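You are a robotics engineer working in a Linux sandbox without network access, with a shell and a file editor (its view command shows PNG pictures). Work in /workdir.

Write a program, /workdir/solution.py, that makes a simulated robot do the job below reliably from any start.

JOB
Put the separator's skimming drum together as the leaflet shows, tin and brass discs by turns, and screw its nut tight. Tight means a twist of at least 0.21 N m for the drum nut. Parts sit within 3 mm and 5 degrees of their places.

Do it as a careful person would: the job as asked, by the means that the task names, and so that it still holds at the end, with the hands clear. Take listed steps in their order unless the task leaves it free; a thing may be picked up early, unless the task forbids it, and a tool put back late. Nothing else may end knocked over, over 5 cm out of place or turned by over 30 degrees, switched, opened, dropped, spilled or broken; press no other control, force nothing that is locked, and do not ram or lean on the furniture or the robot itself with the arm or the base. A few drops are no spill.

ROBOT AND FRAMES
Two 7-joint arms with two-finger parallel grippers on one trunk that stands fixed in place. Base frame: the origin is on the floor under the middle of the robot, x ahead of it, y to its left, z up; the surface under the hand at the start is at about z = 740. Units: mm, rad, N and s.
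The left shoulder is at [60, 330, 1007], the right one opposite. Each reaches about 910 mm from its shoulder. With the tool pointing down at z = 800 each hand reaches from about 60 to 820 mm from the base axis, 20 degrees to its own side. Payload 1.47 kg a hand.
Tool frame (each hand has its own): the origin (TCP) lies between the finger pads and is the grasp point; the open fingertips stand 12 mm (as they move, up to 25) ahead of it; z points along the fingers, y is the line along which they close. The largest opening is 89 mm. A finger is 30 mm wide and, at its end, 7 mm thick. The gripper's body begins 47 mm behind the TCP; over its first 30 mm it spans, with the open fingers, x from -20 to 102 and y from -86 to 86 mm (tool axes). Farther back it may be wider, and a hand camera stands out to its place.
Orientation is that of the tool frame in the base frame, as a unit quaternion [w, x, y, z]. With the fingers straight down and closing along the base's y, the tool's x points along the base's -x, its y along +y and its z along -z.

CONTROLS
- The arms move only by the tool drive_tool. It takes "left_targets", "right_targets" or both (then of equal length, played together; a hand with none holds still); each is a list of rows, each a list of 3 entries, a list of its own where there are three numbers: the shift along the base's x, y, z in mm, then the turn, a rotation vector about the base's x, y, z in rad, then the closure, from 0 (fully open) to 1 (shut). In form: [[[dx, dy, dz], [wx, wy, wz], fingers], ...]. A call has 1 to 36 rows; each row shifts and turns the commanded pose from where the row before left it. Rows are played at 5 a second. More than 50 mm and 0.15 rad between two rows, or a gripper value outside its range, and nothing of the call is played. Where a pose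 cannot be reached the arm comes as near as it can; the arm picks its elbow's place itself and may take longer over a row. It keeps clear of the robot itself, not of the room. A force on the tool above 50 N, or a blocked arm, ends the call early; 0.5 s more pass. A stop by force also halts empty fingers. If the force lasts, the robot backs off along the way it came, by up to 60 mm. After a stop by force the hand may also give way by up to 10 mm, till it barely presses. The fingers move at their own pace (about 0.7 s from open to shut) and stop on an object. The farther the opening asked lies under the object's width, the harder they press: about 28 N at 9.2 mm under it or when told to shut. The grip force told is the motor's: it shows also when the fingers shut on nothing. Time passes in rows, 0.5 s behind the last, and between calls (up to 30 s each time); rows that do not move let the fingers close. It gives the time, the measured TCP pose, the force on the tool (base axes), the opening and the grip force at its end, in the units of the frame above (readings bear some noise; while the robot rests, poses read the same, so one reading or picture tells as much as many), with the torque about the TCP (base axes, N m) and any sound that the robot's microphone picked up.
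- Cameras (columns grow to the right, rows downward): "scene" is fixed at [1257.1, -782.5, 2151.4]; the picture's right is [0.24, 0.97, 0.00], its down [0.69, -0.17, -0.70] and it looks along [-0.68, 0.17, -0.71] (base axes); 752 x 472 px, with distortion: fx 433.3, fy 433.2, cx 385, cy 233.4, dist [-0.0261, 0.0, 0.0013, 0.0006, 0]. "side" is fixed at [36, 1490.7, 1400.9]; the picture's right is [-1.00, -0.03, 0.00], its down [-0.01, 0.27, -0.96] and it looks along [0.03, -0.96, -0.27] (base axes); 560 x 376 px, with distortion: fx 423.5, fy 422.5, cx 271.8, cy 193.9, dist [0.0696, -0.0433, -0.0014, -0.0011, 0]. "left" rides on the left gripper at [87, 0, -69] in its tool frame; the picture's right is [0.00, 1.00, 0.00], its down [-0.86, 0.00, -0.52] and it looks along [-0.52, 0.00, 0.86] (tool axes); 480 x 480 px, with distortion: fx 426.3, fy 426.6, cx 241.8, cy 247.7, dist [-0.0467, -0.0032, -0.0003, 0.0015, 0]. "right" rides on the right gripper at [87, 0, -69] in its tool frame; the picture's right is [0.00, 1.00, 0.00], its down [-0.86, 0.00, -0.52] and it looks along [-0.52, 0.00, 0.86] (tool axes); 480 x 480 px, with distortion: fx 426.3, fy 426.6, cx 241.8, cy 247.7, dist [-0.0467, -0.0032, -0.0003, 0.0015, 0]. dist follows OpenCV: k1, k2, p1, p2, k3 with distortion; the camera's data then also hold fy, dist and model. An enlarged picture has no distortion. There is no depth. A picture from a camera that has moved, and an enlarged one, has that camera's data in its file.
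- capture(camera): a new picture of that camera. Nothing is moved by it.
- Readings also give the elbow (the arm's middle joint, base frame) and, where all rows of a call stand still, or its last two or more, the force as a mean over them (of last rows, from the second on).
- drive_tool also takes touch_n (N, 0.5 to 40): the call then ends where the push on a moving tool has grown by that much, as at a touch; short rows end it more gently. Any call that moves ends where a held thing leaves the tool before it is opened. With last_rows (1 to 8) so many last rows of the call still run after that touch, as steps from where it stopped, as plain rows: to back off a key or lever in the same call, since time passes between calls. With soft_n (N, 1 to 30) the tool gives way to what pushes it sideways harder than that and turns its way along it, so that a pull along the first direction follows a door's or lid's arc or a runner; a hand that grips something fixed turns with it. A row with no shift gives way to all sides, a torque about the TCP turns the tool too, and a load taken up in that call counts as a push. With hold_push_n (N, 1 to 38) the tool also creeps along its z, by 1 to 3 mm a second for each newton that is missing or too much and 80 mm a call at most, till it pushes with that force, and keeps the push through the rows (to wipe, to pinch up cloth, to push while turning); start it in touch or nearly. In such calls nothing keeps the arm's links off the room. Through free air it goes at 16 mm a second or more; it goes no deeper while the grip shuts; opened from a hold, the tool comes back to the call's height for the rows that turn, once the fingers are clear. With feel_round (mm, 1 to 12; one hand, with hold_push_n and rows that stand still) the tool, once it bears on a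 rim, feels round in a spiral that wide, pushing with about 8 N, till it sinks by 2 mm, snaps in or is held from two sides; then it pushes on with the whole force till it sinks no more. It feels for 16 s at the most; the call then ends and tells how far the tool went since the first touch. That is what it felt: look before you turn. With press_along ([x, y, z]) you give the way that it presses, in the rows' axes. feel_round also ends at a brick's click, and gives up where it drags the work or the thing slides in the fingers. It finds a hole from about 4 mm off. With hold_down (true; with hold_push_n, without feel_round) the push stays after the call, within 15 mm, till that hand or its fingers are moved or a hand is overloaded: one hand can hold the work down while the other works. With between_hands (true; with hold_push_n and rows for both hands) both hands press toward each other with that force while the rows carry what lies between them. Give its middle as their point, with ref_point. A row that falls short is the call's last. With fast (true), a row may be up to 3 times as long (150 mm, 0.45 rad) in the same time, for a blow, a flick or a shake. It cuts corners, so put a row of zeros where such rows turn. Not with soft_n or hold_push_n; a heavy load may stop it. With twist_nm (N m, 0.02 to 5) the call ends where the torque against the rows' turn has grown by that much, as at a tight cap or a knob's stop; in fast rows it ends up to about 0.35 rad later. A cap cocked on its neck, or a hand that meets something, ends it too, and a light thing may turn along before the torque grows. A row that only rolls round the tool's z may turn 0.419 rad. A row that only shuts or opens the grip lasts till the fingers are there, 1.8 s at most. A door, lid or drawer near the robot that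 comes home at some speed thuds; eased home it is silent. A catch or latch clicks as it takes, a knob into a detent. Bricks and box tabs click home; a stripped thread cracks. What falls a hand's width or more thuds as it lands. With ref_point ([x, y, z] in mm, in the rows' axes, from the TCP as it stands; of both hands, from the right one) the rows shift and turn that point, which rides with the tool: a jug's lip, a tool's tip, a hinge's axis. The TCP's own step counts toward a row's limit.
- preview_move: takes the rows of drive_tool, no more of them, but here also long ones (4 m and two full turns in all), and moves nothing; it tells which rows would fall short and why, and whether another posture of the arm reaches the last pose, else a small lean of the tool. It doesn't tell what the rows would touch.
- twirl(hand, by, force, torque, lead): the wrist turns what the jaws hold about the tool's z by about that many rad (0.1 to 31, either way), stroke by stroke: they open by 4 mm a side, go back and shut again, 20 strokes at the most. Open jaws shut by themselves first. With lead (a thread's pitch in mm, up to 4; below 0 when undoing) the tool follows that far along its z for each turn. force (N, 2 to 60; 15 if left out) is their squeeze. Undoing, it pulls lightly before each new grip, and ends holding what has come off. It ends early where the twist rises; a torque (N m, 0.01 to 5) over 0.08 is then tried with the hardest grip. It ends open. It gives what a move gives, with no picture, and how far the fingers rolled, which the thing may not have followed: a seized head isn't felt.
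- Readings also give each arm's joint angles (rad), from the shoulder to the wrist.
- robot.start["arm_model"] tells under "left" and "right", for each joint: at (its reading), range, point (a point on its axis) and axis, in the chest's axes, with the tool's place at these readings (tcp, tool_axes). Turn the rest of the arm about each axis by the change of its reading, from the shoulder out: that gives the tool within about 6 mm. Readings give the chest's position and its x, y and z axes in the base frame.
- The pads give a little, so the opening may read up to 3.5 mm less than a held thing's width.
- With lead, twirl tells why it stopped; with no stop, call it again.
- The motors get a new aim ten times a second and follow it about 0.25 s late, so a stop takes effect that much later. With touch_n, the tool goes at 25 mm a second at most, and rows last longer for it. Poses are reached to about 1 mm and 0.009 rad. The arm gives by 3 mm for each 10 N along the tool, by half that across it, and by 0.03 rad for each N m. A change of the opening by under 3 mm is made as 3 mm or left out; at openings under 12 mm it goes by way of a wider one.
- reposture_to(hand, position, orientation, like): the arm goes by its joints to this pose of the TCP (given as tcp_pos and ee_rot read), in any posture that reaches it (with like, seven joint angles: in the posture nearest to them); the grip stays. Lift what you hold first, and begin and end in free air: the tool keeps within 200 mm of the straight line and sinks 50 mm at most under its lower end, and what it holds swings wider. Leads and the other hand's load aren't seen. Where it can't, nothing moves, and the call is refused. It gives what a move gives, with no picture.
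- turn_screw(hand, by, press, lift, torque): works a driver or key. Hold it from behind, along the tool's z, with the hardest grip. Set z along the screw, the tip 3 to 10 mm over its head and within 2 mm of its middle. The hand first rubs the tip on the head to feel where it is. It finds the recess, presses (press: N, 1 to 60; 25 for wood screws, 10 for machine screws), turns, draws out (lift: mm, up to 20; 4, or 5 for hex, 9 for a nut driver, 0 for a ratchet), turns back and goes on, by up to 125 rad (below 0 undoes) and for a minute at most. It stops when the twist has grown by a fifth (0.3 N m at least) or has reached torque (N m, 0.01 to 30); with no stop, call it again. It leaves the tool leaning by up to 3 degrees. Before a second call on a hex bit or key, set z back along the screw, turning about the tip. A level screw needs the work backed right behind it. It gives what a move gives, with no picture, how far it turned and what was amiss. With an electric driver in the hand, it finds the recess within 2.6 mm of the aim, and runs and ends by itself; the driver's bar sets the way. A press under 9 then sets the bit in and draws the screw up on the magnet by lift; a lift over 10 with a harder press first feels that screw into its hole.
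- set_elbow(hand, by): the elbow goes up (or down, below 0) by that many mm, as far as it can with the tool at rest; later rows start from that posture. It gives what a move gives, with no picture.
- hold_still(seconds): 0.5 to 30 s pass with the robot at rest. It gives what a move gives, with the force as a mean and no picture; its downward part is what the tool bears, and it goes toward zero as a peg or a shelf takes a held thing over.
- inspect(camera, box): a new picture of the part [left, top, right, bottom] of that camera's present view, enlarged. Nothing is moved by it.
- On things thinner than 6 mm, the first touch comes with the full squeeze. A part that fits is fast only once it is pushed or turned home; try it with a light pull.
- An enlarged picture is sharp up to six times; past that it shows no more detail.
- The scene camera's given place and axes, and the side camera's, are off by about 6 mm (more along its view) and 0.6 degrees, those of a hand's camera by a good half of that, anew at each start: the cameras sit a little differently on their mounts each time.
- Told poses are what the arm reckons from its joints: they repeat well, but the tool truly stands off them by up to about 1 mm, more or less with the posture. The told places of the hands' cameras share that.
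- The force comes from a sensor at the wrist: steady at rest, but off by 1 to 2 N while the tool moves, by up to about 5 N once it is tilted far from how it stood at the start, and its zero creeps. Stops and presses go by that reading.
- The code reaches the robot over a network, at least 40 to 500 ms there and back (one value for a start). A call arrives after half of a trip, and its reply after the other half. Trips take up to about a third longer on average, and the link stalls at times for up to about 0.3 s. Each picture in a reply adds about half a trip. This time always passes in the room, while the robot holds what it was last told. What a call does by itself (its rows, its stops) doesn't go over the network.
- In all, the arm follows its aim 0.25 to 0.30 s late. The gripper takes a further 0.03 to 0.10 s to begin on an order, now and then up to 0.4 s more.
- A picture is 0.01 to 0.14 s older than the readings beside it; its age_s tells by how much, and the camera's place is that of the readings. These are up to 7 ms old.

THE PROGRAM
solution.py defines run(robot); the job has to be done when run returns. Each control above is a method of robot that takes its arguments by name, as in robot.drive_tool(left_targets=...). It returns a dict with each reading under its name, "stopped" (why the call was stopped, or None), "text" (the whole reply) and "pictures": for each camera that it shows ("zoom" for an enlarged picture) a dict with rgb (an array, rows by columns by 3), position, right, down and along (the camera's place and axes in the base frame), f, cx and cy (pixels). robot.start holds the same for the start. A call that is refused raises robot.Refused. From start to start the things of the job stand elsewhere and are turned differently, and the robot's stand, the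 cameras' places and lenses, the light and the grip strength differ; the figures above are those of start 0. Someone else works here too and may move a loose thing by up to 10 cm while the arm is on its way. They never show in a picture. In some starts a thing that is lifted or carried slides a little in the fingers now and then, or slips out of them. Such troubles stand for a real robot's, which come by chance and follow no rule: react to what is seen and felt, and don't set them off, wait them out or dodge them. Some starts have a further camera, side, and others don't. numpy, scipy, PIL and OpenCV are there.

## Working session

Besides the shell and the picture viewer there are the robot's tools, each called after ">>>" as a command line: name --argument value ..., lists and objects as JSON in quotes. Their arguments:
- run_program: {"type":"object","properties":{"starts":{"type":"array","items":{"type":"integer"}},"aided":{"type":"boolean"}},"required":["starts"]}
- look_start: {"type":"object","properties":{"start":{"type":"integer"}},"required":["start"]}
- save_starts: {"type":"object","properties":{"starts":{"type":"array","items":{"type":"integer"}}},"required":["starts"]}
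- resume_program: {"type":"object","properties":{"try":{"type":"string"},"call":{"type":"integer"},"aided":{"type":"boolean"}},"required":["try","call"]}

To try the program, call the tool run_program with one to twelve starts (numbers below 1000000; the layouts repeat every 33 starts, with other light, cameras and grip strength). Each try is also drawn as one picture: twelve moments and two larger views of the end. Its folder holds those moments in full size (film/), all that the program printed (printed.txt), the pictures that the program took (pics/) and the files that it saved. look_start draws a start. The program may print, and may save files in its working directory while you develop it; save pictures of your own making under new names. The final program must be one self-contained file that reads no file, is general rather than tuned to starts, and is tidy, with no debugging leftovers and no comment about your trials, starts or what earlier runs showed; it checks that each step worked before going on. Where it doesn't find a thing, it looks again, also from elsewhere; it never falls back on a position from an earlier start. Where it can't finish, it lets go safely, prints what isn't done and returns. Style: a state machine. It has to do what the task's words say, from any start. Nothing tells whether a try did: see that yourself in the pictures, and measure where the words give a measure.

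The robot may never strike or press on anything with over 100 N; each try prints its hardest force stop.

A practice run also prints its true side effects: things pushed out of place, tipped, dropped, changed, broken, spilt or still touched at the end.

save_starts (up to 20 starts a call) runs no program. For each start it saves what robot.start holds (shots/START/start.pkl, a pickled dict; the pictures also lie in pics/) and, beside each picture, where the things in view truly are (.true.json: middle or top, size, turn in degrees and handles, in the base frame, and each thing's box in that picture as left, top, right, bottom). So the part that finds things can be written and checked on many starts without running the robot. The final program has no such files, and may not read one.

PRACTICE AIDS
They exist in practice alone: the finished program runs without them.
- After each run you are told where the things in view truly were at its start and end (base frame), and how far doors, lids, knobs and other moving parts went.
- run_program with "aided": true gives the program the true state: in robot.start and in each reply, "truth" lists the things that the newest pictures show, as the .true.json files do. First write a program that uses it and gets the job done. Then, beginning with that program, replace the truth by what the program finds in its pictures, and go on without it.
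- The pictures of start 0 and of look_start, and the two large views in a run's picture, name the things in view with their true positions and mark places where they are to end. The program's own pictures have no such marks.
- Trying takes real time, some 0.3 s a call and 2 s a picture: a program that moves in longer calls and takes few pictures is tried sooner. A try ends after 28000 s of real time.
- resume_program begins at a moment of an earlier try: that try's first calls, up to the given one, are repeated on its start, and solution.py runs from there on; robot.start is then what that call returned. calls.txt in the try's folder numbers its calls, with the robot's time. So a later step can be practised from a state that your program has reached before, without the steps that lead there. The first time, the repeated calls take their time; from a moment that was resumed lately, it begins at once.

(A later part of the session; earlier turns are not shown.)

```bash
cd /workdir && cat src/40_job.py
```

```text
class Job:
    """The state machine. Each state is a method that gives the next one."""

    def __init__(self, robot):
        self.robot = robot
        self.arms = [Arm(robot, "left"), Arm(robot, "right")]
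        self.arm = None            # the arm that is over the board
        self.foot = None
        self.loose = []            # parts that lie about
        self.pegs = []
        self.rails = []            # where the ring lay
        self.dots = 0.0            # heading of the discs' dots
        self.step = 0
        self.tries = self.jams = 0
        self.failed = []           # attitudes of the hand that did not work at this step
        self.grasp = None
        self.held = None           # the part in the fingers, in the tool frame
        self.caught = None         # the part where it has caught on the spindle or the foot
        self.last_seen = None      # where to begin a search
        self.run_down = 0.0        # how far the nut has gone down the thread
        self.twirls = 0
        self.resists = False       # whether the nut stopped the last twirl

    # What is known of the scene

    @property
    def kind(self):
        return STEPS[self.step][0]

    @property
    def top(self):
        return self.foot.p + SPINDLE_TOP * UP

    @property
    def board(self):
        return self.foot.p[2] + BOARD

    @property
    def place(self):
        return Body(self.kind, self.foot.p + (STEPS[self.step][1] - self.run_down) * UP)

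    @property
    def stack(self):
        return [Body(kind, self.foot.p + height * UP) for kind, height in STEPS[:self.step]]

    def bodies(self, but=None):
        socket = Body(SOCKET, self.foot.p + (BOARD + SOCKET.shape.half) * UP)
        return [b for b in (self.foot, socket, *self.stack, *self.loose, *self.pegs) if b is not but]

    def missing(self):
        """A kind of which fewer parts are known to lie about than are still needed, or None."""
        needed = [kind for kind, _ in STEPS[self.step:]]
        return next((kind for kind in needed if needed.count(kind) > sum(b.kind is kind for b in self.loose)), None)

    def room(self, p, R, opening, points):
        """The hand's clearance from the points and from the leaflet that leans behind the board."""
        x, _, z = (p + corners(R, opening) - self.foot.p).reshape(-1, 3).T
        return min(clearance(p, R, opening, points), ((z - TABLE) - (x - LEAFLET)).min() / math.sqrt(2))

    # Moving about

    def use(self, arm):
        """Make way for one arm over the board."""
        if self.arm not in (None, arm):
            self.park(self.arm)
        self.arm = arm

    def cruising(self, R):
        """The height at which the hand, turned as R, and what it holds pass over the spindle."""
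        if self.foot is None:
            return 0.0
        held = -self.held.carried(0, R).surface[:, 2].min() if self.held else 0
        return self.top[2] + 20 + max(lowest_height(R, 0), held)

    def rise(self, arm, height):
        if arm.p[2] < height - 8:
            arm.move([*arm.p[:2], height], step=25)

    def park(self, arm):
        self.rise(arm, self.cruising(arm.R))
        p, R = arm.shoulder + [490, arm.sign * 70, -10], attitude(math.pi)
        if self.foot is not None:
            arm.move(p, R)
        if self.foot is None or abs(arm.read("joint angles")[2]) > 0.9 or not arm.is_at(p, R):
            arm.jump(p, R)

    def travel(self, p, R, **how):
        """Bring the working arm to a pose, passing over the spindle; gives whether it got there."""
        arm = self.arm
        if apart(p, arm.p) + 100 * angle_between(R, arm.R) > 25:
            height = max(self.cruising(arm.R), self.cruising(R))
            self.rise(arm, height)
            if p[2] < height - 10:
                arm.move([*p[:2], height], R, **how)
                if not arm.is_at([*p[:2], height], R):
                    return False
        arm.move(p, R, rest=2, **how)
        return arm.is_at(p, R)

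    def look_down(self, spot, height, aside=0):
        """A picture from straight above a spot, or to its side, by the arm that is nearest to the spot."""
        self.use(min(self.arms, key=lambda arm: abs(arm.shoulder[1] - spot[1]) - 80 * (arm is self.arm)))
        arm, R = self.arm, attitude(math.pi, -0.54)
        p = np.array([spot[0], spot[1] + aside, height]) - R @ arm.mount[0]
        for _ in range(20):
            if not arm.can_reach(p, R):
                p += 15 * unit(level(arm.shoulder + [560, 0, 0] - p))
        if not self.travel(p, R, opening=FULL_OPENING):
            self.park(arm)
            self.travel(p, R)
        return arm.look()

    def look_at_drum(self, yaw, height=45):
        self.travel(self.top + height * UP, attitude(math.radians(yaw)), opening=FULL_OPENING)
        return self.arm.look()

    # Finding things

    def spot(self, view, kind, height):
        """The upright things of a kind in a picture from above, whose middles are at about this height."""
        radius, rim = kind.rim
        fits = [fit(Body(kind, p - rim * UP), [view], (3, 10, 0.02)) for p in view.circles(radius, height + rim)]
        return [b for b in fits if b.quality > 0.5 and view.colour(b) == kind.colour and abs(b.p[2] - height) < 30]

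    def confirm(self, body, view, others=()):
        """The fitted body, a disc turned by its dots, or None if the picture doesn't bear it out."""
        if body.quality < 0.5 or view.colour(body, others) != body.kind.colour:
            return None
        return body.kind in DISCS and turned_by_dots(body, view, others) or body

    def follow(self, body, view, doubt, others=()):
        """The body's pose in a new picture, or None if it is not there."""
        return self.confirm(fit(body, [view], doubt, others), view, others)

    def examine(self, kind, places):
        """Look closely, from two sides, for a part that may lie any way up near one of the places."""
        views = [self.look_down(places[0], self.board + 245, aside) for aside in (-55, 55)]
        others = self.bodies()
        body = max((fit_any_way(kind, p, views, others) for p in places), key=lambda b: b.quality)
        if body.quality < 0.53 or body.surface[:, 2].min() < self.foot.p[2] + TABLE - 6:
            return None
        if any(b.kind is kind and np.linalg.norm(body.p - b.p) < 6 for b in others):
            return None
        for view in views:
            if self.confirm(body, view, others):
                seen = turned_by_dots(body, view, others) if kind in DISCS and body.tilt < 0.7 else body
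                if seen:
                    return seen
        return None

    def track_foot(self, view, part):
        for doubt in ((2, 1.5, 0), (8, 1.5, 0)):
            found = fit(self.foot, [view], doubt, [*self.stack, part])
            if found.quality > 0.55 and abs(found.p[2] - self.foot.p[2]) < 4:
                self.foot = Body(FOOT, found.p)
                return

    def calibrate(self, arm):
        """Find how the camera sits on the hand, from views of the foot and a touch on its spindle."""
        self.use(arm)
        views = [self.look_at_drum(yaw, height) for yaw, height in ((180, 120), (100, 55), (180, 55), (260, 55))]
        marks, mount, foot = np.array([SPINDLE_TOP * UP, FOOT.rim[1] * UP]), arm.mount, self.foot.p

        def mounted(x):
            return mount[0] + x[:3], mount[1] @ turn(x[3:6])

        def misfit(x, pixels, touched):
            errors = [x[:3] / 4, x[3:6] / 0.007, [(foot[2] + x[8] - touched) / 0.1 if touched else 0]]
            for view, seen in zip(views, pixels):
                view.set_mount(mounted(x))
                errors.append((view.project(foot + x[6:] + marks) - seen).ravel() * 1.5)
            return np.concatenate(errors)

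        x, touched = np.zeros(9), None
        for doubt in ((6, 8, 0), (1.5, 1.5, 0), (0.7, 0.7, 0)):
            if doubt[0] < 1:
                self.travel(self.top + (fingertip(0) + 14) * UP, attitude(math.pi), opening=0)
                stopped = arm.move(arm.p - 34 * UP, step=2, touch_n=2.5)
                touched = arm.p[2] - fingertip(0) - SPINDLE_TOP
                arm.move(arm.p + 35 * UP)
                if not stopped:
                    return False
            fits = [fit(Body(FOOT, foot + x[6:]), [view], doubt) for view in views]
            pixels = [view.project(b.p + marks) for view, b in zip(views, fits)]
            x = least_squares(misfit, x, args=(pixels, touched), loss="soft_l1").x
            error = np.abs(misfit(x, pixels, touched)[7:]).max()
            if error > 8:
                return False
            self.foot = Body(FOOT, foot + x[6:])
        arm.mount = mounted(x)
        return error < 4 and min(b.quality for b in fits) > 0.5

    # The part in the hand

    def holding(self):
        return self.arm.opening > max(self.kind.width - SQUEEZE, 0) + 3

    def measure_held(self, view):
        """Measure how the part sits in the fingers; gives how far it has slid, or None if it can't be made out."""
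        before = self.held.carried(view.p, view.R)
        doubt = (2.5, 0.1 if self.kind is RING else 2.5, 0.07)   # a pinched ring is out of round: its size tells no distance
        seen = self.follow(before, view, doubt) or self.confirm(fit_any_way(self.kind, before.p, [view], ()), view)
        if seen is None:
            return None
        self.held = seen.relative(view.p, view.R)
        return np.linalg.norm(seen.p - before.p) + 20 * np.linalg.norm(seen.axis - before.axis)

    def fitting_pose(self, arm, held, R, gap=None):
        """The hand's pose with the held part in its place, or by a gap over the spindle; None if there is none."""
        if held.axis[2] > -math.cos(0.55):
            return None
        R = turn(swing(R @ held.axis, UP)) @ R
        turns = np.radians(np.arange(-180, 180, 15))
        if held.kind in DISCS:
            dot = R @ held.R[:, 0]
            turns = wrap(self.dots - math.atan2(dot[1], dot[0]) + np.radians([0, 120, 240]))
        for yaw in sorted(turns, key=abs):
            turned = turn(yaw * UP) @ R
            p = self.place.p - turned @ held.p
            if all(arm.can_reach(p + z * UP, turned) for z in (0, 90)):
                return p if gap is None else self.top + (gap + held.shape.half) * UP - turned @ held.p, turned
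        return None

    # Planning

    def plan_grasp(self, part):
        """The best way to take a part: from its top, else from its bottom to hand it over, else to set it upright."""
        points = np.concatenate([b.surface for b in self.bodies(but=part)])
        floor = self.board if part.surface[:, 2].min() > self.board - 7 else self.foot.p[2] + TABLE
        options = []
        for lean, yaw in itertools.product(np.arange(-26, 26) * 0.12, np.radians(np.arange(0, 360, 15))):
            R = part.R @ attitude(yaw, lean)
            slant = math.acos(np.clip(-R[2, 2], -1, 1))
            if slant < 1.0:
                askew = abs(wrap(lean, math.pi))
                cost = 10 * askew + 8 * (abs(lean) > 2) if askew < 0.5 else 16 + 10 * abs(lean - np.mean(STEEPEST))
                cost += 3 * slant + 10 * abs(R[2, 1]) - 0.5 * R[0, 0] + 6 * sum(angle_between(R, F) < 0.4 for F in self.failed)
                walls = (-1, 1) if part.kind is RING else (0,)
                shifts = (0, -8, 8) if lean == 0 and part.kind is not RING else (0,)
                options += [(cost + abs(shift) / 2 + apart(part.p, arm.shoulder) / 100, Grasp(arm, part, R, wall, shift, floor))
                            for arm, wall, shift in itertools.product(self.arms, walls, shifts) if askew < 0.5 or not wall]
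        best, least = None, math.inf
        for cost, grasp in sorted(options, key=lambda option: option[0]):
            if cost > least:
                break
            arm, p, R = grasp.arm, grasp.p, grasp.R
            if p[2] < floor + lowest_height(R, grasp.opening) or not all(arm.can_reach(p + z * UP, R) for z in (0, 100)):
                continue
            room = min(self.room(p + back * grasp.away, R, grasp.opening, points) for back in (0, 25))
            cost += max(0, 14 - room) ** 2 / 25 + 8 * (self.fitting_pose(arm, part.relative(p, R), R) is None)
            if room > 1 and cost < least:
                best, least = grasp, cost
        return best

    def plan_set_down(self):
        """The hand's pose that sets the held part on a free spot of the board, as upright as may be; or None."""
        arm, held = self.arm, self.held
        points = np.concatenate([b.surface for b in self.bodies()])
        lean = np.clip(math.atan2(-held.axis[0], -held.axis[2]), *STEEPEST)
        best, least = None, math.inf
        for x, y in itertools.product(range(-60, 141, 20), range(-240, 241, 30)):
            spot = self.foot.p + [x, y, BOARD]
            free = min([apart(points, spot).min(), *(apart(p, spot) - 35 for p in self.rails)]) - held.shape.radius
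            for yaw in np.radians(np.arange(0, 360, 20)) if free > 12 else ():
                R = attitude(yaw, lean)
                part = held.carried(0, R)
                p = spot - level(part.p) + max(-part.surface[:, 2].min(), lowest_height(R, FULL_OPENING)) * UP
                cost = max(0, 40 - free) / 4 + apart(spot, arm.p) / 100 + angle_between(R, arm.R)
                cost += 6 * sum(angle_between(R, F) < 0.4 for F in self.failed)
                if cost < least and all(arm.can_reach(p + z * UP, R) for z in (0, 120)):
                    room = self.room(p, R, held.kind.width + 16, points)
                    if room > 5 and cost + (20 - room) / 2 < least:
                        best, least = (p, R), cost + (20 - room) / 2
        return best

    # The states

    def start(self):
        for arm in self.arms:
            self.park(arm)
        return self.find_foot

    def find_foot(self):
        for spot in ((660, 30), (660, 230), (660, -200), (500, -100), (500, 150)):
            feet = self.spot(self.look_down(spot, 1160), FOOT, 800)
            if feet:
                self.foot = Body(FOOT, max(feet, key=lambda b: b.quality).p)
                if all(self.calibrate(arm) or self.calibrate(arm) for arm in self.arms):
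                    return self.survey
        return self.give_up

    def survey(self):
        """Find the parts that stand on the board."""
        found = []
        for lookout in LOOKOUTS[:2]:
            view = self.look_down(self.foot.p[:2] + lookout, self.board + 400)
            for kind, height in ((RING, 10), (TIN, 23), (BRASS, 23), (DIVIDER, 27), (HOOD, 29), (NUT, 7)):
                found += filter(None, (self.follow(b, view, (1, 2, 0.02)) for b in self.spot(view, kind, self.board + height)))
        for body in sorted(found, key=lambda b: -b.quality):
            if all(apart(body.p, b.p) > 0.8 * (body.shape.radius + b.shape.radius) for b in (self.foot, *self.loose)):
                self.loose.append(body)
        discs = [b for b in self.loose if b.kind in DISCS]
        headings = np.array([math.atan2(b.R[1, 0], b.R[0, 0]) for b in discs])
        self.dots = min(headings, key=lambda h: np.abs(wrap(headings - h, 2 * math.pi / 3)).sum(), default=0.0)
        self.pegs = [Body(PEG, level(b.p) + (self.board + PEG.shape.half) * UP) for b in discs]
        self.rails = [b.p for b in self.loose if b.kind is RING]
        self.last_seen = self.foot.p
        return self.choose

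    def search(self):
        """Look from one place after another for a part that is missing, whichever way it lies."""
        kind = self.missing()
        for spot in (self.last_seen, *(self.foot.p[:2] + lookout for lookout in LOOKOUTS)):
            view, others = self.look_down(spot, self.board + 400), self.bodies()
            places = [p for p in view.patches(kind, self.board + 15)
                      if p[0] < self.foot.p[0] + LEAFLET + 30 and all(apart(p, b.p) > 12 for b in self.loose)]
            leads = [fit_any_way(kind, p, [view], others) for p in places[:6]]
            leads = [b for b in leads if b.quality > 0.45 and view.colour(b, others) == kind.colour]
            for lead in sorted(leads, key=lambda b: -b.quality)[:2]:
                body = self.examine(kind, [lead.p])
                if body:
                    return self.take_stock(body)
        return self.give_up

    def take_stock(self, body):
        """The state that deals with a part that has been found."""
        mouth = body.world(body.shape.mouth * UP)
        crossing = self.top + UP * ((mouth - self.top) @ body.axis) / max(body.axis[2], 0.01)
        on_spindle = crossing[2] < self.top[2] and np.linalg.norm(crossing - mouth) < body.shape.hole
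        if on_spindle and body.tilt < 0.8 and body.kind is self.kind and body.kind is not NUT:
            self.caught = body
            return self.nudge
        self.loose.append(body)
        return self.choose

    def choose(self):
        """Choose the next part and how to take it."""
        self.tries += 1
        if self.tries > 16:
            return self.give_up
        if self.missing():
            return self.search
        parts = sorted((b for b in self.loose if b.kind is self.kind), key=lambda b: apart(b.p, self.foot.p))
        for part in sorted(parts, key=lambda b: any(apart(b.p, peg.p) < 5 for peg in self.pegs)):
            self.grasp = self.plan_grasp(part)
            if self.grasp:
                return self.approach
        self.loose.remove(parts[0])
        self.last_seen = parts[0].p
        return self.choose

    def approach(self):
        """Come down over the part in stages, and see at each that it is still where it was."""
        grasp, part = self.grasp, self.grasp.part
        self.use(grasp.arm)
        hover = part.surface[:, 2].max() - grasp.tips + 12
        for back, leeway in ((max(self.cruising(grasp.R) - 9 - grasp.p[2], hover + 30), 8), (hover, 4)):
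            if not self.travel(grasp.p + back * grasp.away, grasp.R, opening=grasp.opening):
                self.failed.append(grasp.R)
                self.park(self.arm)
                return self.choose
            seen = self.follow(part, self.arm.look(), (3, 3, 0.04), self.bodies(but=part))
            self.last_seen = part.p
            if seen is None:
                self.loose.remove(part)
                return self.choose
            moved = np.linalg.norm(seen.p - part.p) + 20 * np.linalg.norm(seen.axis - part.axis)
            part.p, part.R = seen.p, seen.R
            if moved > leeway:
                return self.choose
        return self.grip

    def grip(self):
        """Put the fingers round the part, feeling for the surface under a flat one, and shut them."""
        arm, grasp, kind = self.arm, self.grasp, self.kind
        p = grasp.p
        arm.move(p + ((arm.p - p) @ grasp.away) * grasp.away, grasp.R)
        if kind is RING or grasp.tips < grasp.floor + 2:
            if not arm.move(p + 5 * grasp.away, touch_n=4):
                arm.move(p - 4 * grasp.away, step=1, touch_n=2)
            p = arm.p + 0.4 * UP
        else:
            arm.move(p, rest=2, touch_n=4)
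        if arm.p[2] < grasp.p[2] + 3.5:
            arm.move(p, opening=kind.width - SQUEEZE, rest=3)
            if abs(arm.opening - kind.width) < 5.5:
                self.held = grasp.part.relative(arm.p, arm.R)
                self.loose.remove(grasp.part)
                return self.lift
            arm.move(opening=grasp.opening, rest=2)
        self.failed.append(grasp.R)
        arm.move(arm.p + 40 * grasp.away)
        return self.choose

    def lift(self):
        arm = self.arm
        arm.move(arm.p + 30 * UP, step=15)
        if self.holding():
            self.rise(arm, self.cruising(arm.R) - 8)
        if not self.holding():
            return self.lost
        return self.turn_over if self.held.axis[2] > math.cos(0.55) else self.carry

    def turn_over(self):
        """Hold out a part that is upside down, for the other hand to take it by its top."""
        giver, kind = self.arm, self.kind
        taker = self.arms[giver is self.arms[0]]
        toward = unit(level(taker.shoulder - giver.shoulder))
        R = np.stack([UP, np.cross(toward, UP), toward], 1)
        giver.move((giver.shoulder + taker.shoulder) / 2 + [500, 0, 0], turn(swing(R @ self.held.axis, toward)) @ R, step=30, rest=2)
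        if not self.holding():
            return self.lost
        self.measure_held(giver.look())
        part = self.held.carried(giver.p, giver.R)
        across = unit(np.cross(part.axis, UP)) * toward[1]
        R = np.stack([across, np.cross(across, part.axis), -part.axis], 1)
        p = part.world((kind.band + fingertip(kind.width) - kind.depth) * UP)
        taker.move(p + 70 * part.axis, R, opening=kind.width + 18, rest=2)
        if taker.is_at(p + 70 * part.axis, R) and not taker.move(p, rest=2, touch_n=4) and self.holding():
            taker.move(opening=kind.width - SQUEEZE, rest=3)
            if abs(taker.opening - kind.width) < 5.5:
                self.held = part.relative(taker.p, taker.R)
                giver, taker = taker, giver
        taker.move(opening=kind.width + 18, rest=2)
        taker.move(taker.p - 80 * taker.R[:, 2])
        self.park(taker)
        self.arm = giver
        return self.carry if self.holding() else self.lost

    def carry(self):
        """Bring the part beside the spindle's top, where the camera sees both."""
        arm = self.arm
        pose = self.fitting_pose(arm, self.held, arm.R, gap=14)
        if pose is None:
            return self.set_down
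        p, R = pose[0] - 40 * unit(level(pose[1][:, 0])), pose[1]
        arm.move(p, R, step=30, rest=2)
        if not self.holding():
            return self.lost
        view = arm.look()
        if self.measure_held(view) is None:
            return self.set_down
        self.track_foot(view, self.held.carried(view.p, view.R))
        return self.align

    def align(self):
        """Bring the part square over the spindle, till a picture shows that it has not slid meanwhile."""
        arm = self.arm
        for _ in range(4):
            pose = self.fitting_pose(arm, self.held, arm.R, gap=6)
            if pose is None:
                break
            arm.move(*pose, step=15, rest=2)
            if not self.holding():
                return self.lost
            slid = self.measure_held(arm.look())
            if slid is None or not arm.is_at(*pose):
                break
            if slid < 1.2 and self.fitting_pose(arm, self.held, arm.R):
                return self.insert
        return self.set_down

    def insert(self):
        """Lower the part along the spindle, as far as the hand has room, giving way to what is felt sideways."""
        arm, kind = self.arm, self.kind
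        p, R = self.fitting_pose(arm, self.held, arm.R)
        p += min(self.jams, 1) * 1.5 * turn(2.4 * self.jams * UP)[:, 0]
        entered = p[2] + self.top[2] - 8 - self.place.p[2] - kind.shape.mouth
        deepest = self.top[2] - (KNUCKLE if kind is RING else PALM) + 3 + 40 * abs(R[2, 0])
        p[2] = max(p[2] + (4 if kind in DISCS else -1), deepest)
        if np.abs(p - arm.p)[:2].max() > 0.6:
            arm.move([*p[:2], arm.p[2]], R, rest=1)
        free = arm.read("force")
        for _ in range(4):
            entering = kind is not RING and p[2] < entered < arm.p[2] - 3
            arm.move([*p[:2], entered if entering else p[2]], R, step=4, rest=2, touch_n=10 if entering else 5)
            if not self.holding():
                return self.lost
            if arm.p[2] < p[2] + 3.5:
                return self.release
            push = level(arm.read("force") - free)
            if np.linalg.norm(push) > 1.2:
                p += unit(push) * min(0.3 + 0.15 * np.linalg.norm(push), 1.5)
                arm.move([*p[:2], arm.p[2]], R, rest=1)
        self.jams += 1
        return self.lift if self.jams < 10 else self.give_up

    def let_go(self):
        arm = self.arm
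        self.last_seen, self.held = self.held.carried(arm.p, arm.R).p, None
        arm.move(opening=max(arm.opening, self.kind.width) + (6 if self.kind is RING else 10), rest=2)
        self.rise(arm, self.cruising(arm.R))

    def release(self):
        self.let_go()
        return self.check

    def lost(self):
        """The part has left the fingers."""
        self.let_go()
        return self.check if apart(self.last_seen, self.top) < 30 else self.choose

    def set_down(self):
        """Set the held part on the board, to take it afresh."""
        arm = self.arm
        for _ in range(4):
            pose = self.plan_set_down()
            if pose is None or not self.holding():
                break
            if self.travel(pose[0] + 25 * UP, pose[1]):
                arm.move(pose[0], step=3, rest=1, touch_n=3)
                break
            self.failed.append(pose[1])
        self.let_go()
        return self.choose

    def check(self):
        """See that the part sits in its place; where one picture doesn't show that, look from the sides too."""
        kind, views = self.kind, []
        for yaw in (180, 110, 250):
            views.append(self.look_at_drum(yaw))
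            self.track_foot(views[-1], self.place)
            place = self.place
            seen = self.confirm(fit(place, views, (1.5, 0.6 * kind.slack[1], 0.04), [self.foot]), views[-1], [self.foot])
            if seen and kind in DISCS:
                seen = turned_by_dots(seen, views[-1], [self.foot])
            if seen and np.less([apart(seen.p, place.p), abs(seen.p[2] - place.p[2]), seen.tilt], kind.slack).all():
                if kind is NUT:
                    self.run_down += place.p[2] - seen.p[2]
                    return self.screw
                self.step, self.tries, self.jams, self.failed = self.step + 1, 0, 0, []
                return self.choose
        self.run_down = 0.0
        seen = seen or self.examine(kind, [place.p + 5 * UP, self.top - 10 * UP])
        return self.take_stock(seen) if seen else self.choose

    def nudge(self):
        """With the edge of the shut fingers, press a cocked disc level, or push the ring or the hood to the middle."""
        self.tries += 1
        part = self.caught
        if self.tries > 16:
            return self.give_up
        if part.kind in DISCS:
            out = -unit(level(part.axis))
            end = level(self.foot.p + 17 * out) + (part.world(part.shape.mouth * UP)[2] - 4) * UP
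            begin = level(end) + (part.surface[:, 2].max() + 6) * UP
        else:
            bottom = part.world(-part.shape.half * UP)
            out = unit(level(bottom - self.foot.p))
            edge = bottom + part.shape.radius * unit(out - (out @ part.axis) * part.axis) - self.foot.p
            if edge @ out > FOOT.shape.radius + 3:
                end = self.foot.p + (FOOT.shape.radius + 1) * out + (edge[2] - 1) * UP
            else:
                end = self.foot.p + (part.shape.radius + 0.3) * out + max(edge[2] - 2, FOOT.rim[1] + 1.2 + 0.5 * (self.tries % 3)) * UP
            begin = end + (edge @ out + 5 - apart(end, self.foot.p)) * out
        tcp = 15 * out + fingertip(0) * UP
        for arm, sign in itertools.product(sorted(self.arms, key=lambda arm: arm is not self.arm), (1, -1)):
            R = attitude(math.atan2(sign * out[1], sign * out[0]))
            if arm.can_reach(begin + tcp, R) and arm.can_reach(begin + tcp + 60 * UP, R):
                self.use(arm)
                if self.travel(begin + tcp + 25 * UP, R, opening=0) and not arm.move(begin + tcp, rest=1, touch_n=3):
                    arm.move(end + tcp, step=1.5, rest=2, touch_n=4)
                    arm.move(begin + tcp)
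                self.rise(arm, self.cruising(R))
                break
        return self.check

    def screw(self):
        """Turn the nut on till it is down on the hood and resists; where it resists too early, turn it back a little."""
        arm, nut = self.arm, self.place
        if self.resists and nut.p[2] < self.foot.p[2] + NUT_HOME + 2.5:
            self.step += 1
            return self.finish
        self.twirls += 1
        if self.twirls > 12:
            return self.give_up
        p = nut.p + (fingertip(NUT.width) - 3) * UP
        self.travel(p + 12 * UP, attitude(math.pi), opening=NUT.width + 14)
        arm.move(p, rest=2, touch_n=4)
        way = -0.4 if self.resists else 1
        torque = np.interp(self.twirls, [4, 7], [TIGHT + 0.11, TIGHT + 0.04])
        stopped = arm.call("twirl", hand=arm.side, by=14 * way, force=15, torque=torque, lead=math.copysign(PITCH, way))["stopped"]
        self.resists = way > 0 and "torque" in (stopped or "")
        self.run_down += p[2] - arm.p[2]
        arm.move(opening=NUT.width + 14, rest=1)
        self.rise(arm, self.cruising(arm.R))
        return self.check

    def give_up(self):
        if self.held:
            self.rise(self.arm, self.cruising(self.arm.R))
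            self.set_down()
        print("Not done:", ", ".join(kind.name for kind, _ in STEPS[self.step:]), "and tightening the nut")
        return self.finish

    def finish(self):
        if self.arm:
            self.park(self.arm)


def run(robot):
    job = Job(robot)
    state = job.start
    while state:
        try:
            state = state()
        except robot.Refused as refusal:
            print("A call was refused:", refusal)
            state = None if state in (job.give_up, job.finish) else job.give_up
```

```bash
cd /workdir && cat devhook.py && wc -l runs/034_start51/trace.txt && sed -n 1,400p runs/034_start51/trace.txt | cut -c1-220 | grep -n "" | sed -n 60,260p
```

```text
# ---------------- development hook
import pickle, functools, traceback, random as _random
np.set_printoptions(precision=1,suppress=True,linewidth=200)
_DROPS={}
_LOG=[]; _TXT=[]; _S={'state':'','truth':[],'t':0,'n':0,'quiet':0,'k':0}
def _say(*a): _TXT.append('%4d %6.1f '%(_S['n'],_S['t'])+' '.join(str(x) for x in a))
def _true(b):
    c=[t for t in _S['truth'] or [] if t['name']==b.kind.name]
    if not c: return ''
    t=min(c,key=lambda t:np.linalg.norm(np.array(t['centre'])-b.p))
    return 'err %s (tilt %s yaw %s)'%(b.p-t['centre'],t['tilt'],t['yaw'])
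class _Rec:
    def __init__(s,r): s._r=r; s.start=r.start; s.Refused=r.Refused
    def __getattr__(s,k):
        f=getattr(s._r,k)
        def g(**a):
            h=a.get('hand') or ('left' if 'left_targets' in a else 'right')
            d=(_DROPS.get(_S.get('step')) or [None])[0]
            if k=='drive_tool': _S['k']+=1
            if k=='drive_tool' and d and d[0]==_S['state'] and d[1]==_S['k']:
                del _DROPS[_S['step']][0]
                rows=a[h+'_targets']; n=max(1,int(len(rows)*d[2])); c=rows[0][2]; z=[0,0,0]
                o=f(**{h+'_targets':rows[:n]+[[r[0],r[1],max(0,c-0.3)] for r in rows[n:n+2]]+[[z,z,max(0,c-0.3)]]*3+[[z,z,c]]*3}); o['stopped']='induced drop'
            else: o=f(**a)
            _S['n']+=1; _S['t']=o.get('time_s',_S['t']); _S['last']=o
            if 'truth' in o: _S['truth']=o['truth']
            snd=[v for kk,v in o.items() if 'sound' in kk or 'heard' in kk]
            if k!='capture' and (o['stopped'] or snd or 'out of reach' in o['text'] or 'touch_n' in a or k=='twirl' or _S['state'] in('grip','lift','carry','insert','nudge','set_down')):
                _say('   ',k,h,o[h+'_tcp_pos'],'F',o[h+'_force'],'w',o[h+'_opening'],'gf',o[h+'_grip_force'],(o['stopped'] or '').replace('the force on the tool changed by as much as was asked','TOUCH')[:90].split('; the')[0].replace('stopped in ',''),snd or '','OOR' if 'out of reach' in o['text'] else '')
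            return o
        return g
_look=Arm.look
def _look2(s):
    v=_look(s); v.n=len(_LOG)
    _LOG.append(dict(tag=_S['state'],step=_S.get('step'),side=s.side,pic=_S['last']['pictures'][s.side],p=s.p,R=s.R,opening=s.opening,mount=s.mount,truth=_S['last'].get('truth'),t=_S['t'],call=_S['n'],fits=[]))
    return v
Arm.look=_look2
def _note(body,b,views,doubt,others,tag=''):
    for v in views: _LOG[v.n]['fits'].append((b.kind.name,body.p.copy(),body.R.copy(),b.p.copy(),b.R.copy(),b.quality,doubt,[(o.kind.name,o.p.copy(),o.R.copy()) for o in others]))
    if _S['state'] not in('survey','find_foot'): _say('  pic'+tag,views[0].n,b.kind.name,b.p,'d',b.p-body.p,'tilt %.1f q %.2f'%(math.degrees(b.tilt),b.quality),views[0].colour(b,others),_true(b))
_fit=fit
def fit(body,views,doubt,others=()):
    b=_fit(body,views,doubt,others)
    if doubt[1]<10 and not _S['quiet']: _note(body,b,views,doubt,others)
    return b
_faw=fit_any_way
def fit_any_way(kind,p,views,others):
    _S['quiet']=1; b=_faw(kind,p,views,others); _S['quiet']=0
    _note(Body(kind,p),b,views,(0,0,0),others,'*%d'%len(views)); return b
def run(robot):
    job=Job(_Rec(robot)); state=job.start
    #TEST
    try:
        while state:
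            _S['state']=state.__name__; _S['step']=job.step; _S['k']=0
            _say(state.__name__.upper(),job.step,'try',job.tries)
            nxt=state(); n=state.__name__
            if n=='find_foot' and job.foot:
                _say('  foot',job.foot.p,_true(job.foot),[a.mount[0] for a in job.arms])
            if n=='survey':
                _say('  loose',[(b.kind.name[:7],b.p.round().astype(int).tolist(),round(b.quality,2),round(math.degrees(b.tilt))) for b in job.loose],'dots %.1f'%math.degrees(job.dots))
            if n=='choose' and job.grasp and nxt==job.approach:
                g=job.grasp; _say('  grasp',g.arm.side,g.p,'z',(g.R[:,2]*100).round(),'x',(g.R[:,0]*100).round(),g.wall)
            if n=='give_up': print(n,job.step,_S['t'])
            state=nxt
    except Exception:
        _say(traceback.format_exc()); print(traceback.format_exc()[-600:])
    print('step',job.step)
    pickle.dump(_LOG,open('log.pkl','wb')); open('trace.txt','w').write('\n'.join(_TXT)+'\n')
219 runs/034_start51/trace.txt
60:  73  133.6 GRIP 2 try 1
61:  74  134.8     drive_tool left [769.8, 40.5, 808.3] F [-0.4, -0.2, 0.3] w 45.1 gf 0.1   
62:  75  136.3     drive_tool left [770.1, 41.8, 787.1] F [0.1, 0.2, 0.4] w 45.1 gf 0.0   
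63:  76  138.8     drive_tool left [770.2, 41.4, 779.1] F [0.2, 0.2, 0.9] w 45.1 gf 0.0   
64:  77  140.6     drive_tool left [770.4, 41.9, 780.3] F [0.5, 1.2, 2.2] w 29.1 gf 18.8   
65:  77  140.6 LIFT 2 try 1
66:  78  141.8     drive_tool left [769.5, 42.3, 808.9] F [-0.1, 0.3, -0.6] w 29.1 gf 18.7   
67:  79  144.9     drive_tool left [769.9, 41.8, 889.4] F [0.2, -0.1, 0.3] w 19.5 gf 0.1 induced drop  
68:  79  144.9 LOST 2 try 1
69:  80  146.4 CHOOSE 2 try 1
70:  80  146.4 SEARCH 2 try 2
71:  82  148.5   pic*1 22 drum nut [557.8 -94.9 768.1] d [0. 0. 0.] tilt 0.0 q 0.00 yellow err [-210.2 -135.9   10.1] (tilt 0 yaw 55.0)
72:  82  148.5   pic*1 22 drum nut [768.4  40.2 764.6] d [ 0.3 -0.8 -3.5] tilt 2.2 q 1.00 yellow err [ 0.4 -0.8  6.6] (tilt 0 yaw 55.0)
73:  82  148.5   pic*1 22 drum nut [651.9 -78.4 764.8] d [ 6.9  8.6 -3.3] tilt 61.5 q 0.42 grey err [-116.1 -119.4    6.8] (tilt 0 yaw 55.0)
74:  82  148.5   pic*1 22 drum nut [624.7  32.9 770.4] d [-7.6 -0.8  2.3] tilt 88.5 q 0.00 grey err [-143.3   -8.1   12.4] (tilt 0 yaw 55.0)
75:  82  148.5   pic*1 22 drum nut [750.9 111.2 769.1] d [ 4.1 -1.3  1. ] tilt 79.0 q 0.64 red err [-17.1  70.2  11.1] (tilt 0 yaw 55.0)
76:  86  155.2   pic*2 23 drum nut [768.2  40.5 759.2] d [-0.1  0.3 -5.4] tilt 1.6 q 0.78 yellow err [ 0.2 -0.5  1.2] (tilt 0 yaw 55.0)
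77:  86  155.2 CHOOSE 2 try 2
78:  86  155.2   grasp left [768.7  40.7 782.4] z [ 33.   0. -95.] x [95.  2. 33.] 0
79:  86  155.2 APPROACH 2 try 3
80:  88  158.2   pic 25 drum nut [768.5  40.9 759.5] d [0.2 0.4 0.4] tilt 1.2 q 0.78 yellow err [ 0.5 -0.1  1.5] (tilt 0 yaw 55.0)
81:  90  160.2   pic 26 drum nut [768.4  41.5 759. ] d [-0.1  0.6 -0.5] tilt 0.5 q 0.82 yellow err [0.4 0.5 1. ] (tilt 0 yaw 55.0)
82:  90  160.2 GRIP 2 try 3
83:  91  161.4     drive_tool left [768.2, 41.7, 806.2] F [-0.1, 0.1, 0.2] w 45.1 gf 0.1   
84:  92  162.8     drive_tool left [768.8, 41.8, 787.2] F [-0.2, 0.0, 0.3] w 45.1 gf 0.0   
85:  93  165.3     drive_tool left [769.0, 41.2, 778.7] F [-0.4, 0.2, 0.3] w 45.1 gf 0.0   
86:  94  167.0     drive_tool left [768.8, 40.6, 779.8] F [0.0, -1.0, 2.6] w 29.4 gf 20.4   
87:  94  167.0 LIFT 2 try 3
88:  95  168.1     drive_tool left [768.4, 41.8, 807.8] F [-0.5, 0.0, -0.4] w 29.4 gf 20.1   
89:  96  169.7     drive_tool left [768.2, 41.3, 889.9] F [0.3, 0.4, -0.8] w 29.4 gf 20.5   
90:  96  169.7 CARRY 2 try 3
91:  97  174.0     drive_tool left [562.1, 8.2, 889.5] F [0.1, 0.4, 0.6] w 19.8 gf 0.1 induced drop  
92:  97  174.0 LOST 2 try 3
93:  98  175.4 CHOOSE 2 try 3
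94:  98  175.4 SEARCH 2 try 4
95: 100  177.6   pic*1 27 drum nut [475.6  10.3 747.1] d [ -5.5  -0.5 -21. ] tilt 13.9 q 1.00 yellow err [-1.4 -2.7  1.1] (tilt 0 yaw 32.0)
96: 100  177.6   pic*1 27 drum nut [ 647.1 -115.6  767.5] d [-1.9  4.8 -0.6] tilt 2.4 q 0.00 yellow err [ 170.1 -128.6   21.5] (tilt 0 yaw 32.0)
97: 100  177.6   pic*1 27 drum nut [550.6 -94.2 768.1] d [0. 0. 0.] tilt 0.0 q 0.00 yellow err [  73.6 -107.2   22.1] (tilt 0 yaw 32.0)
98: 100  177.6   pic*1 27 drum nut [ 549.2 -118.1  764.7] d [-1.3  2.4 -3.4] tilt 15.5 q 0.00 None err [  72.2 -131.1   18.7] (tilt 0 yaw 32.0)
99: 100  177.6   pic*1 27 drum nut [743.1 140.9 768.9] d [3.4 4.5 0.8] tilt 70.9 q 0.26 red err [266.1 127.9  22.9] (tilt 0 yaw 32.0)
100: 100  177.6   pic*1 27 drum nut [743.2 109.5 767.3] d [ 1.7 -1.8 -0.8] tilt 76.3 q 0.81 grey err [266.2  96.5  21.3] (tilt 0 yaw 32.0)
101: 104  185.9   pic*2 28 drum nut [476.9  14.  743.5] d [ 1.3  3.7 -3.6] tilt 14.0 q 0.99 yellow err [-0.1  1.  -2.5] (tilt 0 yaw 32.0)
102: 107  191.5   pic*1 30 drum nut [ 541.  -205.5  768.1] d [0. 0. 0.] tilt 0.0 q 0.00 grey err [  64.  -218.5   22.1] (tilt 0 yaw 32.0)
103: 107  191.5   pic*1 30 drum nut [ 543.4 -104.9  769.6] d [ 4.5 -2.2  1.5] tilt 4.3 q 0.00 None err [  66.4 -117.9   23.6] (tilt 0 yaw 32.0)
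104: 107  191.5   pic*1 30 drum nut [480.    8.1 767.1] d [ 1.8  4.  -1. ] tilt 33.0 q 0.93 yellow err [ 3.  -4.9 21.1] (tilt 0 yaw 32.0)
105: 111  198.2   pic*2 31 drum nut [477.3  12.8 755.1] d [ -2.7   4.7 -12. ] tilt 13.8 q 0.00 None err [ 0.3 -0.2  9.1] (tilt 0 yaw 32.0)
106: 114  205.3   pic*1 33 drum nut [483.7  15.7 769.9] d [-3.6 -1.4  1.8] tilt 30.0 q 0.81 yellow err [ 6.7  2.7 23.9] (tilt 0 yaw 32.0)
107: 114  205.3   pic*1 33 drum nut [748.3 144.2 768.2] d [9.  2.7 0. ] tilt 89.6 q 0.54 red err [271.3 131.2  22.2] (tilt 0 yaw 32.0)
108: 114  205.3   pic*1 33 drum nut [747.8 119.4 769.4] d [10.3  3.1  1.3] tilt 40.4 q 0.41 grey err [270.8 106.4  23.4] (tilt 0 yaw 32.0)
109: 118  213.6   pic*2 34 drum nut [476.4  13.5 745.4] d [ -7.3  -2.2 -24.5] tilt 13.3 q 1.00 yellow err [-0.6  0.5 -0.6] (tilt 0 yaw 32.0)
110: 118  213.6 CHOOSE 2 try 4
111: 118  213.6   grasp left [475.1  15.6 770.1] z [ -4.  23. -97.] x [ 27. -93. -23.] 0
112: 118  213.6 APPROACH 2 try 5
113: 121  219.1   pic 36 drum nut [476.9  15.1 741.7] d [ 0.5  1.6 -3.7] tilt 10.7 q 0.61 yellow err [-0.1  2.1 -4.3] (tilt 0 yaw 32.0)
114: 123  221.1   pic 37 drum nut [477.5  13.4 745.5] d [ 0.6 -1.7  3.8] tilt 1.0 q 0.87 yellow err [ 0.5  0.4 -0.5] (tilt 0 yaw 32.0)
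115: 123  221.1 CHOOSE 2 try 5
116: 123  221.1   grasp left [477.1  13.3 767.2] z [  -1.    2. -100.] x [ 88. -48.  -1.] 0
117: 123  221.1 APPROACH 2 try 6
118: 127  226.3   pic 38 drum nut [477.1  12.6 745.7] d [-0.4 -0.8  0.1] tilt 0.8 q 0.80 yellow err [ 0.1 -0.4 -0.3] (tilt 0 yaw 32.0)
119: 129  228.3   pic 39 drum nut [477.5  12.9 746.6] d [0.5 0.3 0.9] tilt 0.2 q 0.81 yellow err [ 0.5 -0.1  0.6] (tilt 0 yaw 32.0)
120: 129  228.3 GRIP 2 try 6
121: 130  229.6     drive_tool left [477.6, 12.3, 790.0] F [-0.2, 0.1, 0.3] w 45.4 gf 0.1   
122: 131  231.2     drive_tool left [476.7, 12.7, 774.4] F [-0.5, 0.5, 0.7] w 45.4 gf 0.1 row 1 (left hand): TOUCH  
123: 132  232.2     drive_tool left [476.4, 13.6, 813.8] F [0.2, 0.8, 0.4] w 45.4 gf 0.0   
124: 132  232.2 CHOOSE 2 try 6
125: 132  232.2   grasp left [477.6  12.9 766.8] z [   0.    0. -100.] x [85. 52.  0.] 0
126: 132  232.2 APPROACH 2 try 7
127: 135  236.5   pic 40 drum nut [477.5  12.4 746.9] d [-0.1 -0.6  0.3] tilt 0.6 q 0.82 yellow err [ 0.5 -0.6  0.9] (tilt 0 yaw 32.0)
128: 137  238.5   pic 41 drum nut [477.4  12.9 746.9] d [-0.1  0.5  0. ] tilt 0.4 q 0.85 yellow err [ 0.4 -0.1  0.9] (tilt 0 yaw 32.0)
129: 137  238.5 GRIP 2 try 7
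130: 138  239.8     drive_tool left [477.2, 12.4, 790.3] F [-0.4, 0.2, 0.6] w 45.4 gf 0.0   
131: 139  241.5     drive_tool left [478.1, 12.9, 775.2] F [-0.2, 0.4, 1.6] w 45.4 gf 0.0 row 1 (left hand): TOUCH  
132: 140  242.6     drive_tool left [477.3, 13.2, 814.5] F [-0.1, 0.1, 0.3] w 45.4 gf 0.1   
133: 140  242.6 CHOOSE 2 try 7
134: 140  242.6   grasp left [477.5  12.8 766.9] z [   0.   -1. -100.] x [ 52. -85.   1.] 0
135: 140  242.6 APPROACH 2 try 8
136: 143  247.7   pic 42 drum nut [477.5  12.4 746.6] d [ 0.1 -0.4 -0.4] tilt 0.7 q 0.84 yellow err [ 0.5 -0.6  0.6] (tilt 0 yaw 32.0)
137: 145  249.7   pic 43 drum nut [477.7  12.8 746.5] d [ 0.3  0.3 -0.1] tilt 0.4 q 0.85 yellow err [ 0.7 -0.2  0.5] (tilt 0 yaw 32.0)
138: 145  249.7 GRIP 2 try 8
139: 146  250.8     drive_tool left [477.6, 12.5, 790.4] F [-0.3, 0.4, 0.7] w 45.4 gf 0.0   
140: 147  252.5     drive_tool left [477.8, 12.6, 775.2] F [-1.2, 0.2, 1.7] w 45.4 gf 0.0 row 1 (left hand): TOUCH  
141: 148  253.6     drive_tool left [478.3, 12.6, 815.3] F [0.0, 0.1, 0.1] w 45.4 gf 0.0   
142: 148  253.6 CHOOSE 2 try 8
143: 148  253.6   grasp left [477.8  12.7 767. ] z [  -1.    0. -100.] x [48. 88. -0.] 0
144: 148  253.6 APPROACH 2 try 9
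145: 151  259.3   pic 44 drum nut [477.9  12.5 746.2] d [ 0.2 -0.3 -0.3] tilt 0.7 q 0.80 yellow err [ 0.9 -0.5  0.2] (tilt 0 yaw 32.0)
146: 153  261.3   pic 45 drum nut [477.1  12.9 746.4] d [-0.8  0.4  0.3] tilt 0.3 q 0.84 yellow err [ 0.1 -0.1  0.4] (tilt 0 yaw 32.0)
147: 153  261.3 GRIP 2 try 9
148: 154  262.5     drive_tool left [477.9, 12.6, 790.4] F [0.0, -0.2, 0.7] w 45.4 gf 0.0   
149: 155  264.4     drive_tool left [477.5, 11.9, 775.4] F [-0.4, 0.3, 1.4] w 45.4 gf 0.0 row 1 (left hand): TOUCH  
150: 156  265.5     drive_tool left [476.5, 12.9, 815.1] F [0.2, 0.3, 0.5] w 45.4 gf 0.1   
151: 156  265.5 CHOOSE 2 try 9
152: 156  265.5   grasp left [477.1  12.8 766.9] z [   0.   -1. -100.] x [   2. -100.    1.] 0
153: 156  265.5 APPROACH 2 try 10
154: 159  272.3   pic 46 drum nut [477.3  11.9 746.9] d [ 0.2 -0.9  0.5] tilt 0.7 q 0.87 yellow err [ 0.3 -1.1  0.9] (tilt 0 yaw 32.0)
155: 161  274.2   pic 47 drum nut [477.7  12.3 746.8] d [ 0.4  0.4 -0.1] tilt 0.3 q 0.87 yellow err [ 0.7 -0.7  0.8] (tilt 0 yaw 32.0)
156: 161  274.2 GRIP 2 try 10
157: 162  275.5     drive_tool left [478.5, 12.7, 789.8] F [-0.4, 0.3, 0.0] w 45.4 gf 0.1   
158: 163  277.2     drive_tool left [478.1, 11.9, 775.0] F [0.4, 0.1, 1.2] w 46.1 gf 0.1 row 1 (left hand): TOUCH  
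159: 164  278.1     drive_tool left [477.3, 11.9, 815.2] F [0.3, -0.1, 0.3] w 45.4 gf 0.2   
160: 164  278.1 CHOOSE 2 try 10
161: 164  278.1   grasp left [477.8  12.3 766.9] z [  -0.   -0. -100.] x [ -2. 100.  -0.] 0
162: 164  278.1 APPROACH 2 try 11
163: 167  285.5   pic 48 drum nut [477.7  12.6 746.8] d [-0.   0.3  0. ] tilt 0.3 q 0.81 yellow err [ 0.7 -0.4  0.8] (tilt 0 yaw 32.0)
164: 169  287.5   pic 49 drum nut [477.4  12.7 746.7] d [-0.3  0.1 -0.1] tilt 0.3 q 0.85 yellow err [ 0.4 -0.3  0.7] (tilt 0 yaw 32.0)
165: 169  287.5 GRIP 2 try 11
166: 170  288.7     drive_tool left [477.4, 12.8, 789.9] F [-0.3, 0.5, 0.7] w 45.4 gf 0.0   
167: 171  290.4     drive_tool left [477.7, 12.5, 775.4] F [-0.8, 0.8, 1.6] w 45.4 gf 0.0 row 1 (left hand): TOUCH  
168: 172  291.5     drive_tool left [477.2, 12.9, 815.0] F [0.1, 0.8, 0.0] w 45.4 gf 0.1   
169: 172  291.5 CHOOSE 2 try 11
170: 172  291.5   grasp left [477.3  12.7 766.9] z [   0.   -0. -100.] x [-48. -88.   0.] 0
171: 172  291.5 APPROACH 2 try 12
172: 175  299.7   pic 50 drum nut [477.   11.9 747.9] d [-0.4 -0.8  1.2] tilt 0.4 q 0.82 yellow err [-0.  -1.1  1.9] (tilt 0 yaw 32.0)
173: 177  301.7   pic 51 drum nut [477.2  12.4 746.9] d [ 0.3  0.5 -1.1] tilt 0.2 q 0.84 yellow err [ 0.2 -0.6  0.9] (tilt 0 yaw 32.0)
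174: 177  301.7 GRIP 2 try 12
175: 178  302.9     drive_tool left [477.1, 12.1, 790.9] F [-0.1, 0.5, 0.5] w 45.4 gf 0.0   
176: 179  304.7     drive_tool left [478.3, 12.1, 774.9] F [-0.8, 0.6, 1.8] w 45.4 gf 0.1 row 1 (left hand): TOUCH  
177: 180  306.6     drive_tool left [478.4, 12.6, 814.5] F [-0.3, 0.2, 0.7] w 45.4 gf 0.1   
178: 180  306.6 CHOOSE 2 try 12
179: 180  306.6   grasp left [477.2  12.3 766.8] z [  -0.   -0. -100.] x [-85. -52.   0.] 0
180: 180  306.6 APPROACH 2 try 13
181: 183  311.0   pic 52 drum nut [475.8  11.8 749.5] d [-1.4 -0.6  2.7] tilt 1.6 q 0.79 yellow err [-1.2 -1.2  3.5] (tilt 0 yaw 32.0)
182: 185  313.0   pic 53 drum nut [477.2  12.2 746.7] d [ 1.4  0.4 -2.8] tilt 0.1 q 0.84 yellow err [ 0.2 -0.8  0.7] (tilt 0 yaw 32.0)
183: 185  313.0 GRIP 2 try 13
184: 186  314.2     drive_tool left [477.1, 12.5, 793.3] F [-0.6, 0.8, 0.4] w 45.4 gf 0.0   
185: 187  316.0     drive_tool left [478.2, 12.0, 774.9] F [-0.6, 0.1, 1.2] w 45.4 gf 0.5 row 1 (left hand): TOUCH  
186: 188  317.1     drive_tool left [477.2, 12.2, 814.6] F [-0.1, 0.5, 0.4] w 45.4 gf 0.1   
187: 188  317.1 CHOOSE 2 try 13
188: 188  317.1   grasp right [477.1  12.1 766.8] z [   0.    0. -100.] x [-52.  85.   0.] 0
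189: 188  317.1 APPROACH 2 try 14
190: 192  327.6   pic 54 drum nut [477.2  13.1 747.9] d [0.1 1.  1.2] tilt 0.4 q 0.82 yellow err [0.2 0.1 1.9] (tilt 0 yaw 32.0)
191: 194  329.6   pic 55 drum nut [477.5  13.3 748.2] d [0.3 0.1 0.3] tilt 0.4 q 0.88 yellow err [0.5 0.3 2.2] (tilt 0 yaw 32.0)
192: 194  329.6 GRIP 2 try 14
193: 195  330.9     drive_tool right [476.9, 13.5, 791.1] F [0.5, 0.1, -0.6] w 45.1 gf 0.1   
194: 196  332.6     drive_tool right [478.5, 13.9, 775.6] F [0.6, -0.3, -0.7] w 45.1 gf 0.0 row 2 (right hand): TOUCH  
195: 197  333.6     drive_tool right [478.2, 13.9, 816.1] F [0.1, 0.0, -0.5] w 45.1 gf 0.1   
196: 197  333.6 CHOOSE 2 try 14
197: 197  333.6   grasp left [477.7  13.3 767.8] z [   1.   -0. -100.] x [-100.   -2.   -1.] 0
198: 197  333.6 APPROACH 2 try 15
199: 201  344.9   pic 56 drum nut [475.4  12.3 750.4] d [-2.2 -1.   2.2] tilt 2.3 q 0.81 yellow err [-1.6 -0.7  4.4] (tilt 0 yaw 32.0)
200: 203  346.9   pic 57 drum nut [476.4  12.3 747.3] d [ 1.   0.  -3.1] tilt 0.2 q 0.84 yellow err [-0.6 -0.7  1.3] (tilt 0 yaw 32.0)
201: 203  346.9 CHOOSE 2 try 15
202: 203  346.9   grasp left [476.4  12.2 767. ] z [  -0.    0. -100.] x [-100.   -2.    0.] 0
203: 203  346.9 APPROACH 2 try 16
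204: 205  349.2   pic 58 drum nut [476.2  12.2 749. ] d [-0.3 -0.1  1.7] tilt 0.5 q 0.81 yellow err [-0.8 -0.8  3. ] (tilt 0 yaw 32.0)
205: 207  351.2   pic 59 drum nut [476.5  12.5 747.2] d [ 0.3  0.3 -1.9] tilt 0.3 q 0.83 yellow err [-0.5 -0.5  1.2] (tilt 0 yaw 32.0)
206: 207  351.2 GRIP 2 try 16
207: 208  352.4     drive_tool left [476.2, 11.3, 792.1] F [0.1, 0.1, 0.4] w 45.4 gf 0.1   
208: 209  354.0     drive_tool left [477.1, 12.9, 771.8] F [-0.1, 0.4, 0.5] w 45.4 gf 0.0   
209: 210  356.8     drive_tool left [476.0, 11.7, 763.1] F [-0.2, 1.3, 0.9] w 45.4 gf 0.0 row 9 (left hand): TOUCH  
210: 211  358.5     drive_tool left [476.3, 11.6, 764.8] F [0.0, -0.3, 3.0] w 30.1 gf 21.7   
211: 211  358.5 LIFT 2 try 16
212: 212  359.6     drive_tool left [475.5, 11.9, 792.7] F [0.2, 0.8, 0.2] w 30.1 gf 21.5   
213: 213  361.1     drive_tool left [475.6, 12.6, 886.0] F [0.0, 0.6, 0.2] w 30.1 gf 21.5   
214: 213  361.1 CARRY 2 try 16
215: 214  365.0     drive_tool left [641.3, 9.6, 886.5] F [0.2, 0.2, 0.7] w 19.8 gf 0.1 induced drop  
216: 214  365.0 LOST 2 try 16
217: 215  366.5 CHOOSE 2 try 16
218: 215  366.5 GIVE_UP 2 try 17
219: 215  366.5 FINISH 2 try 17
```

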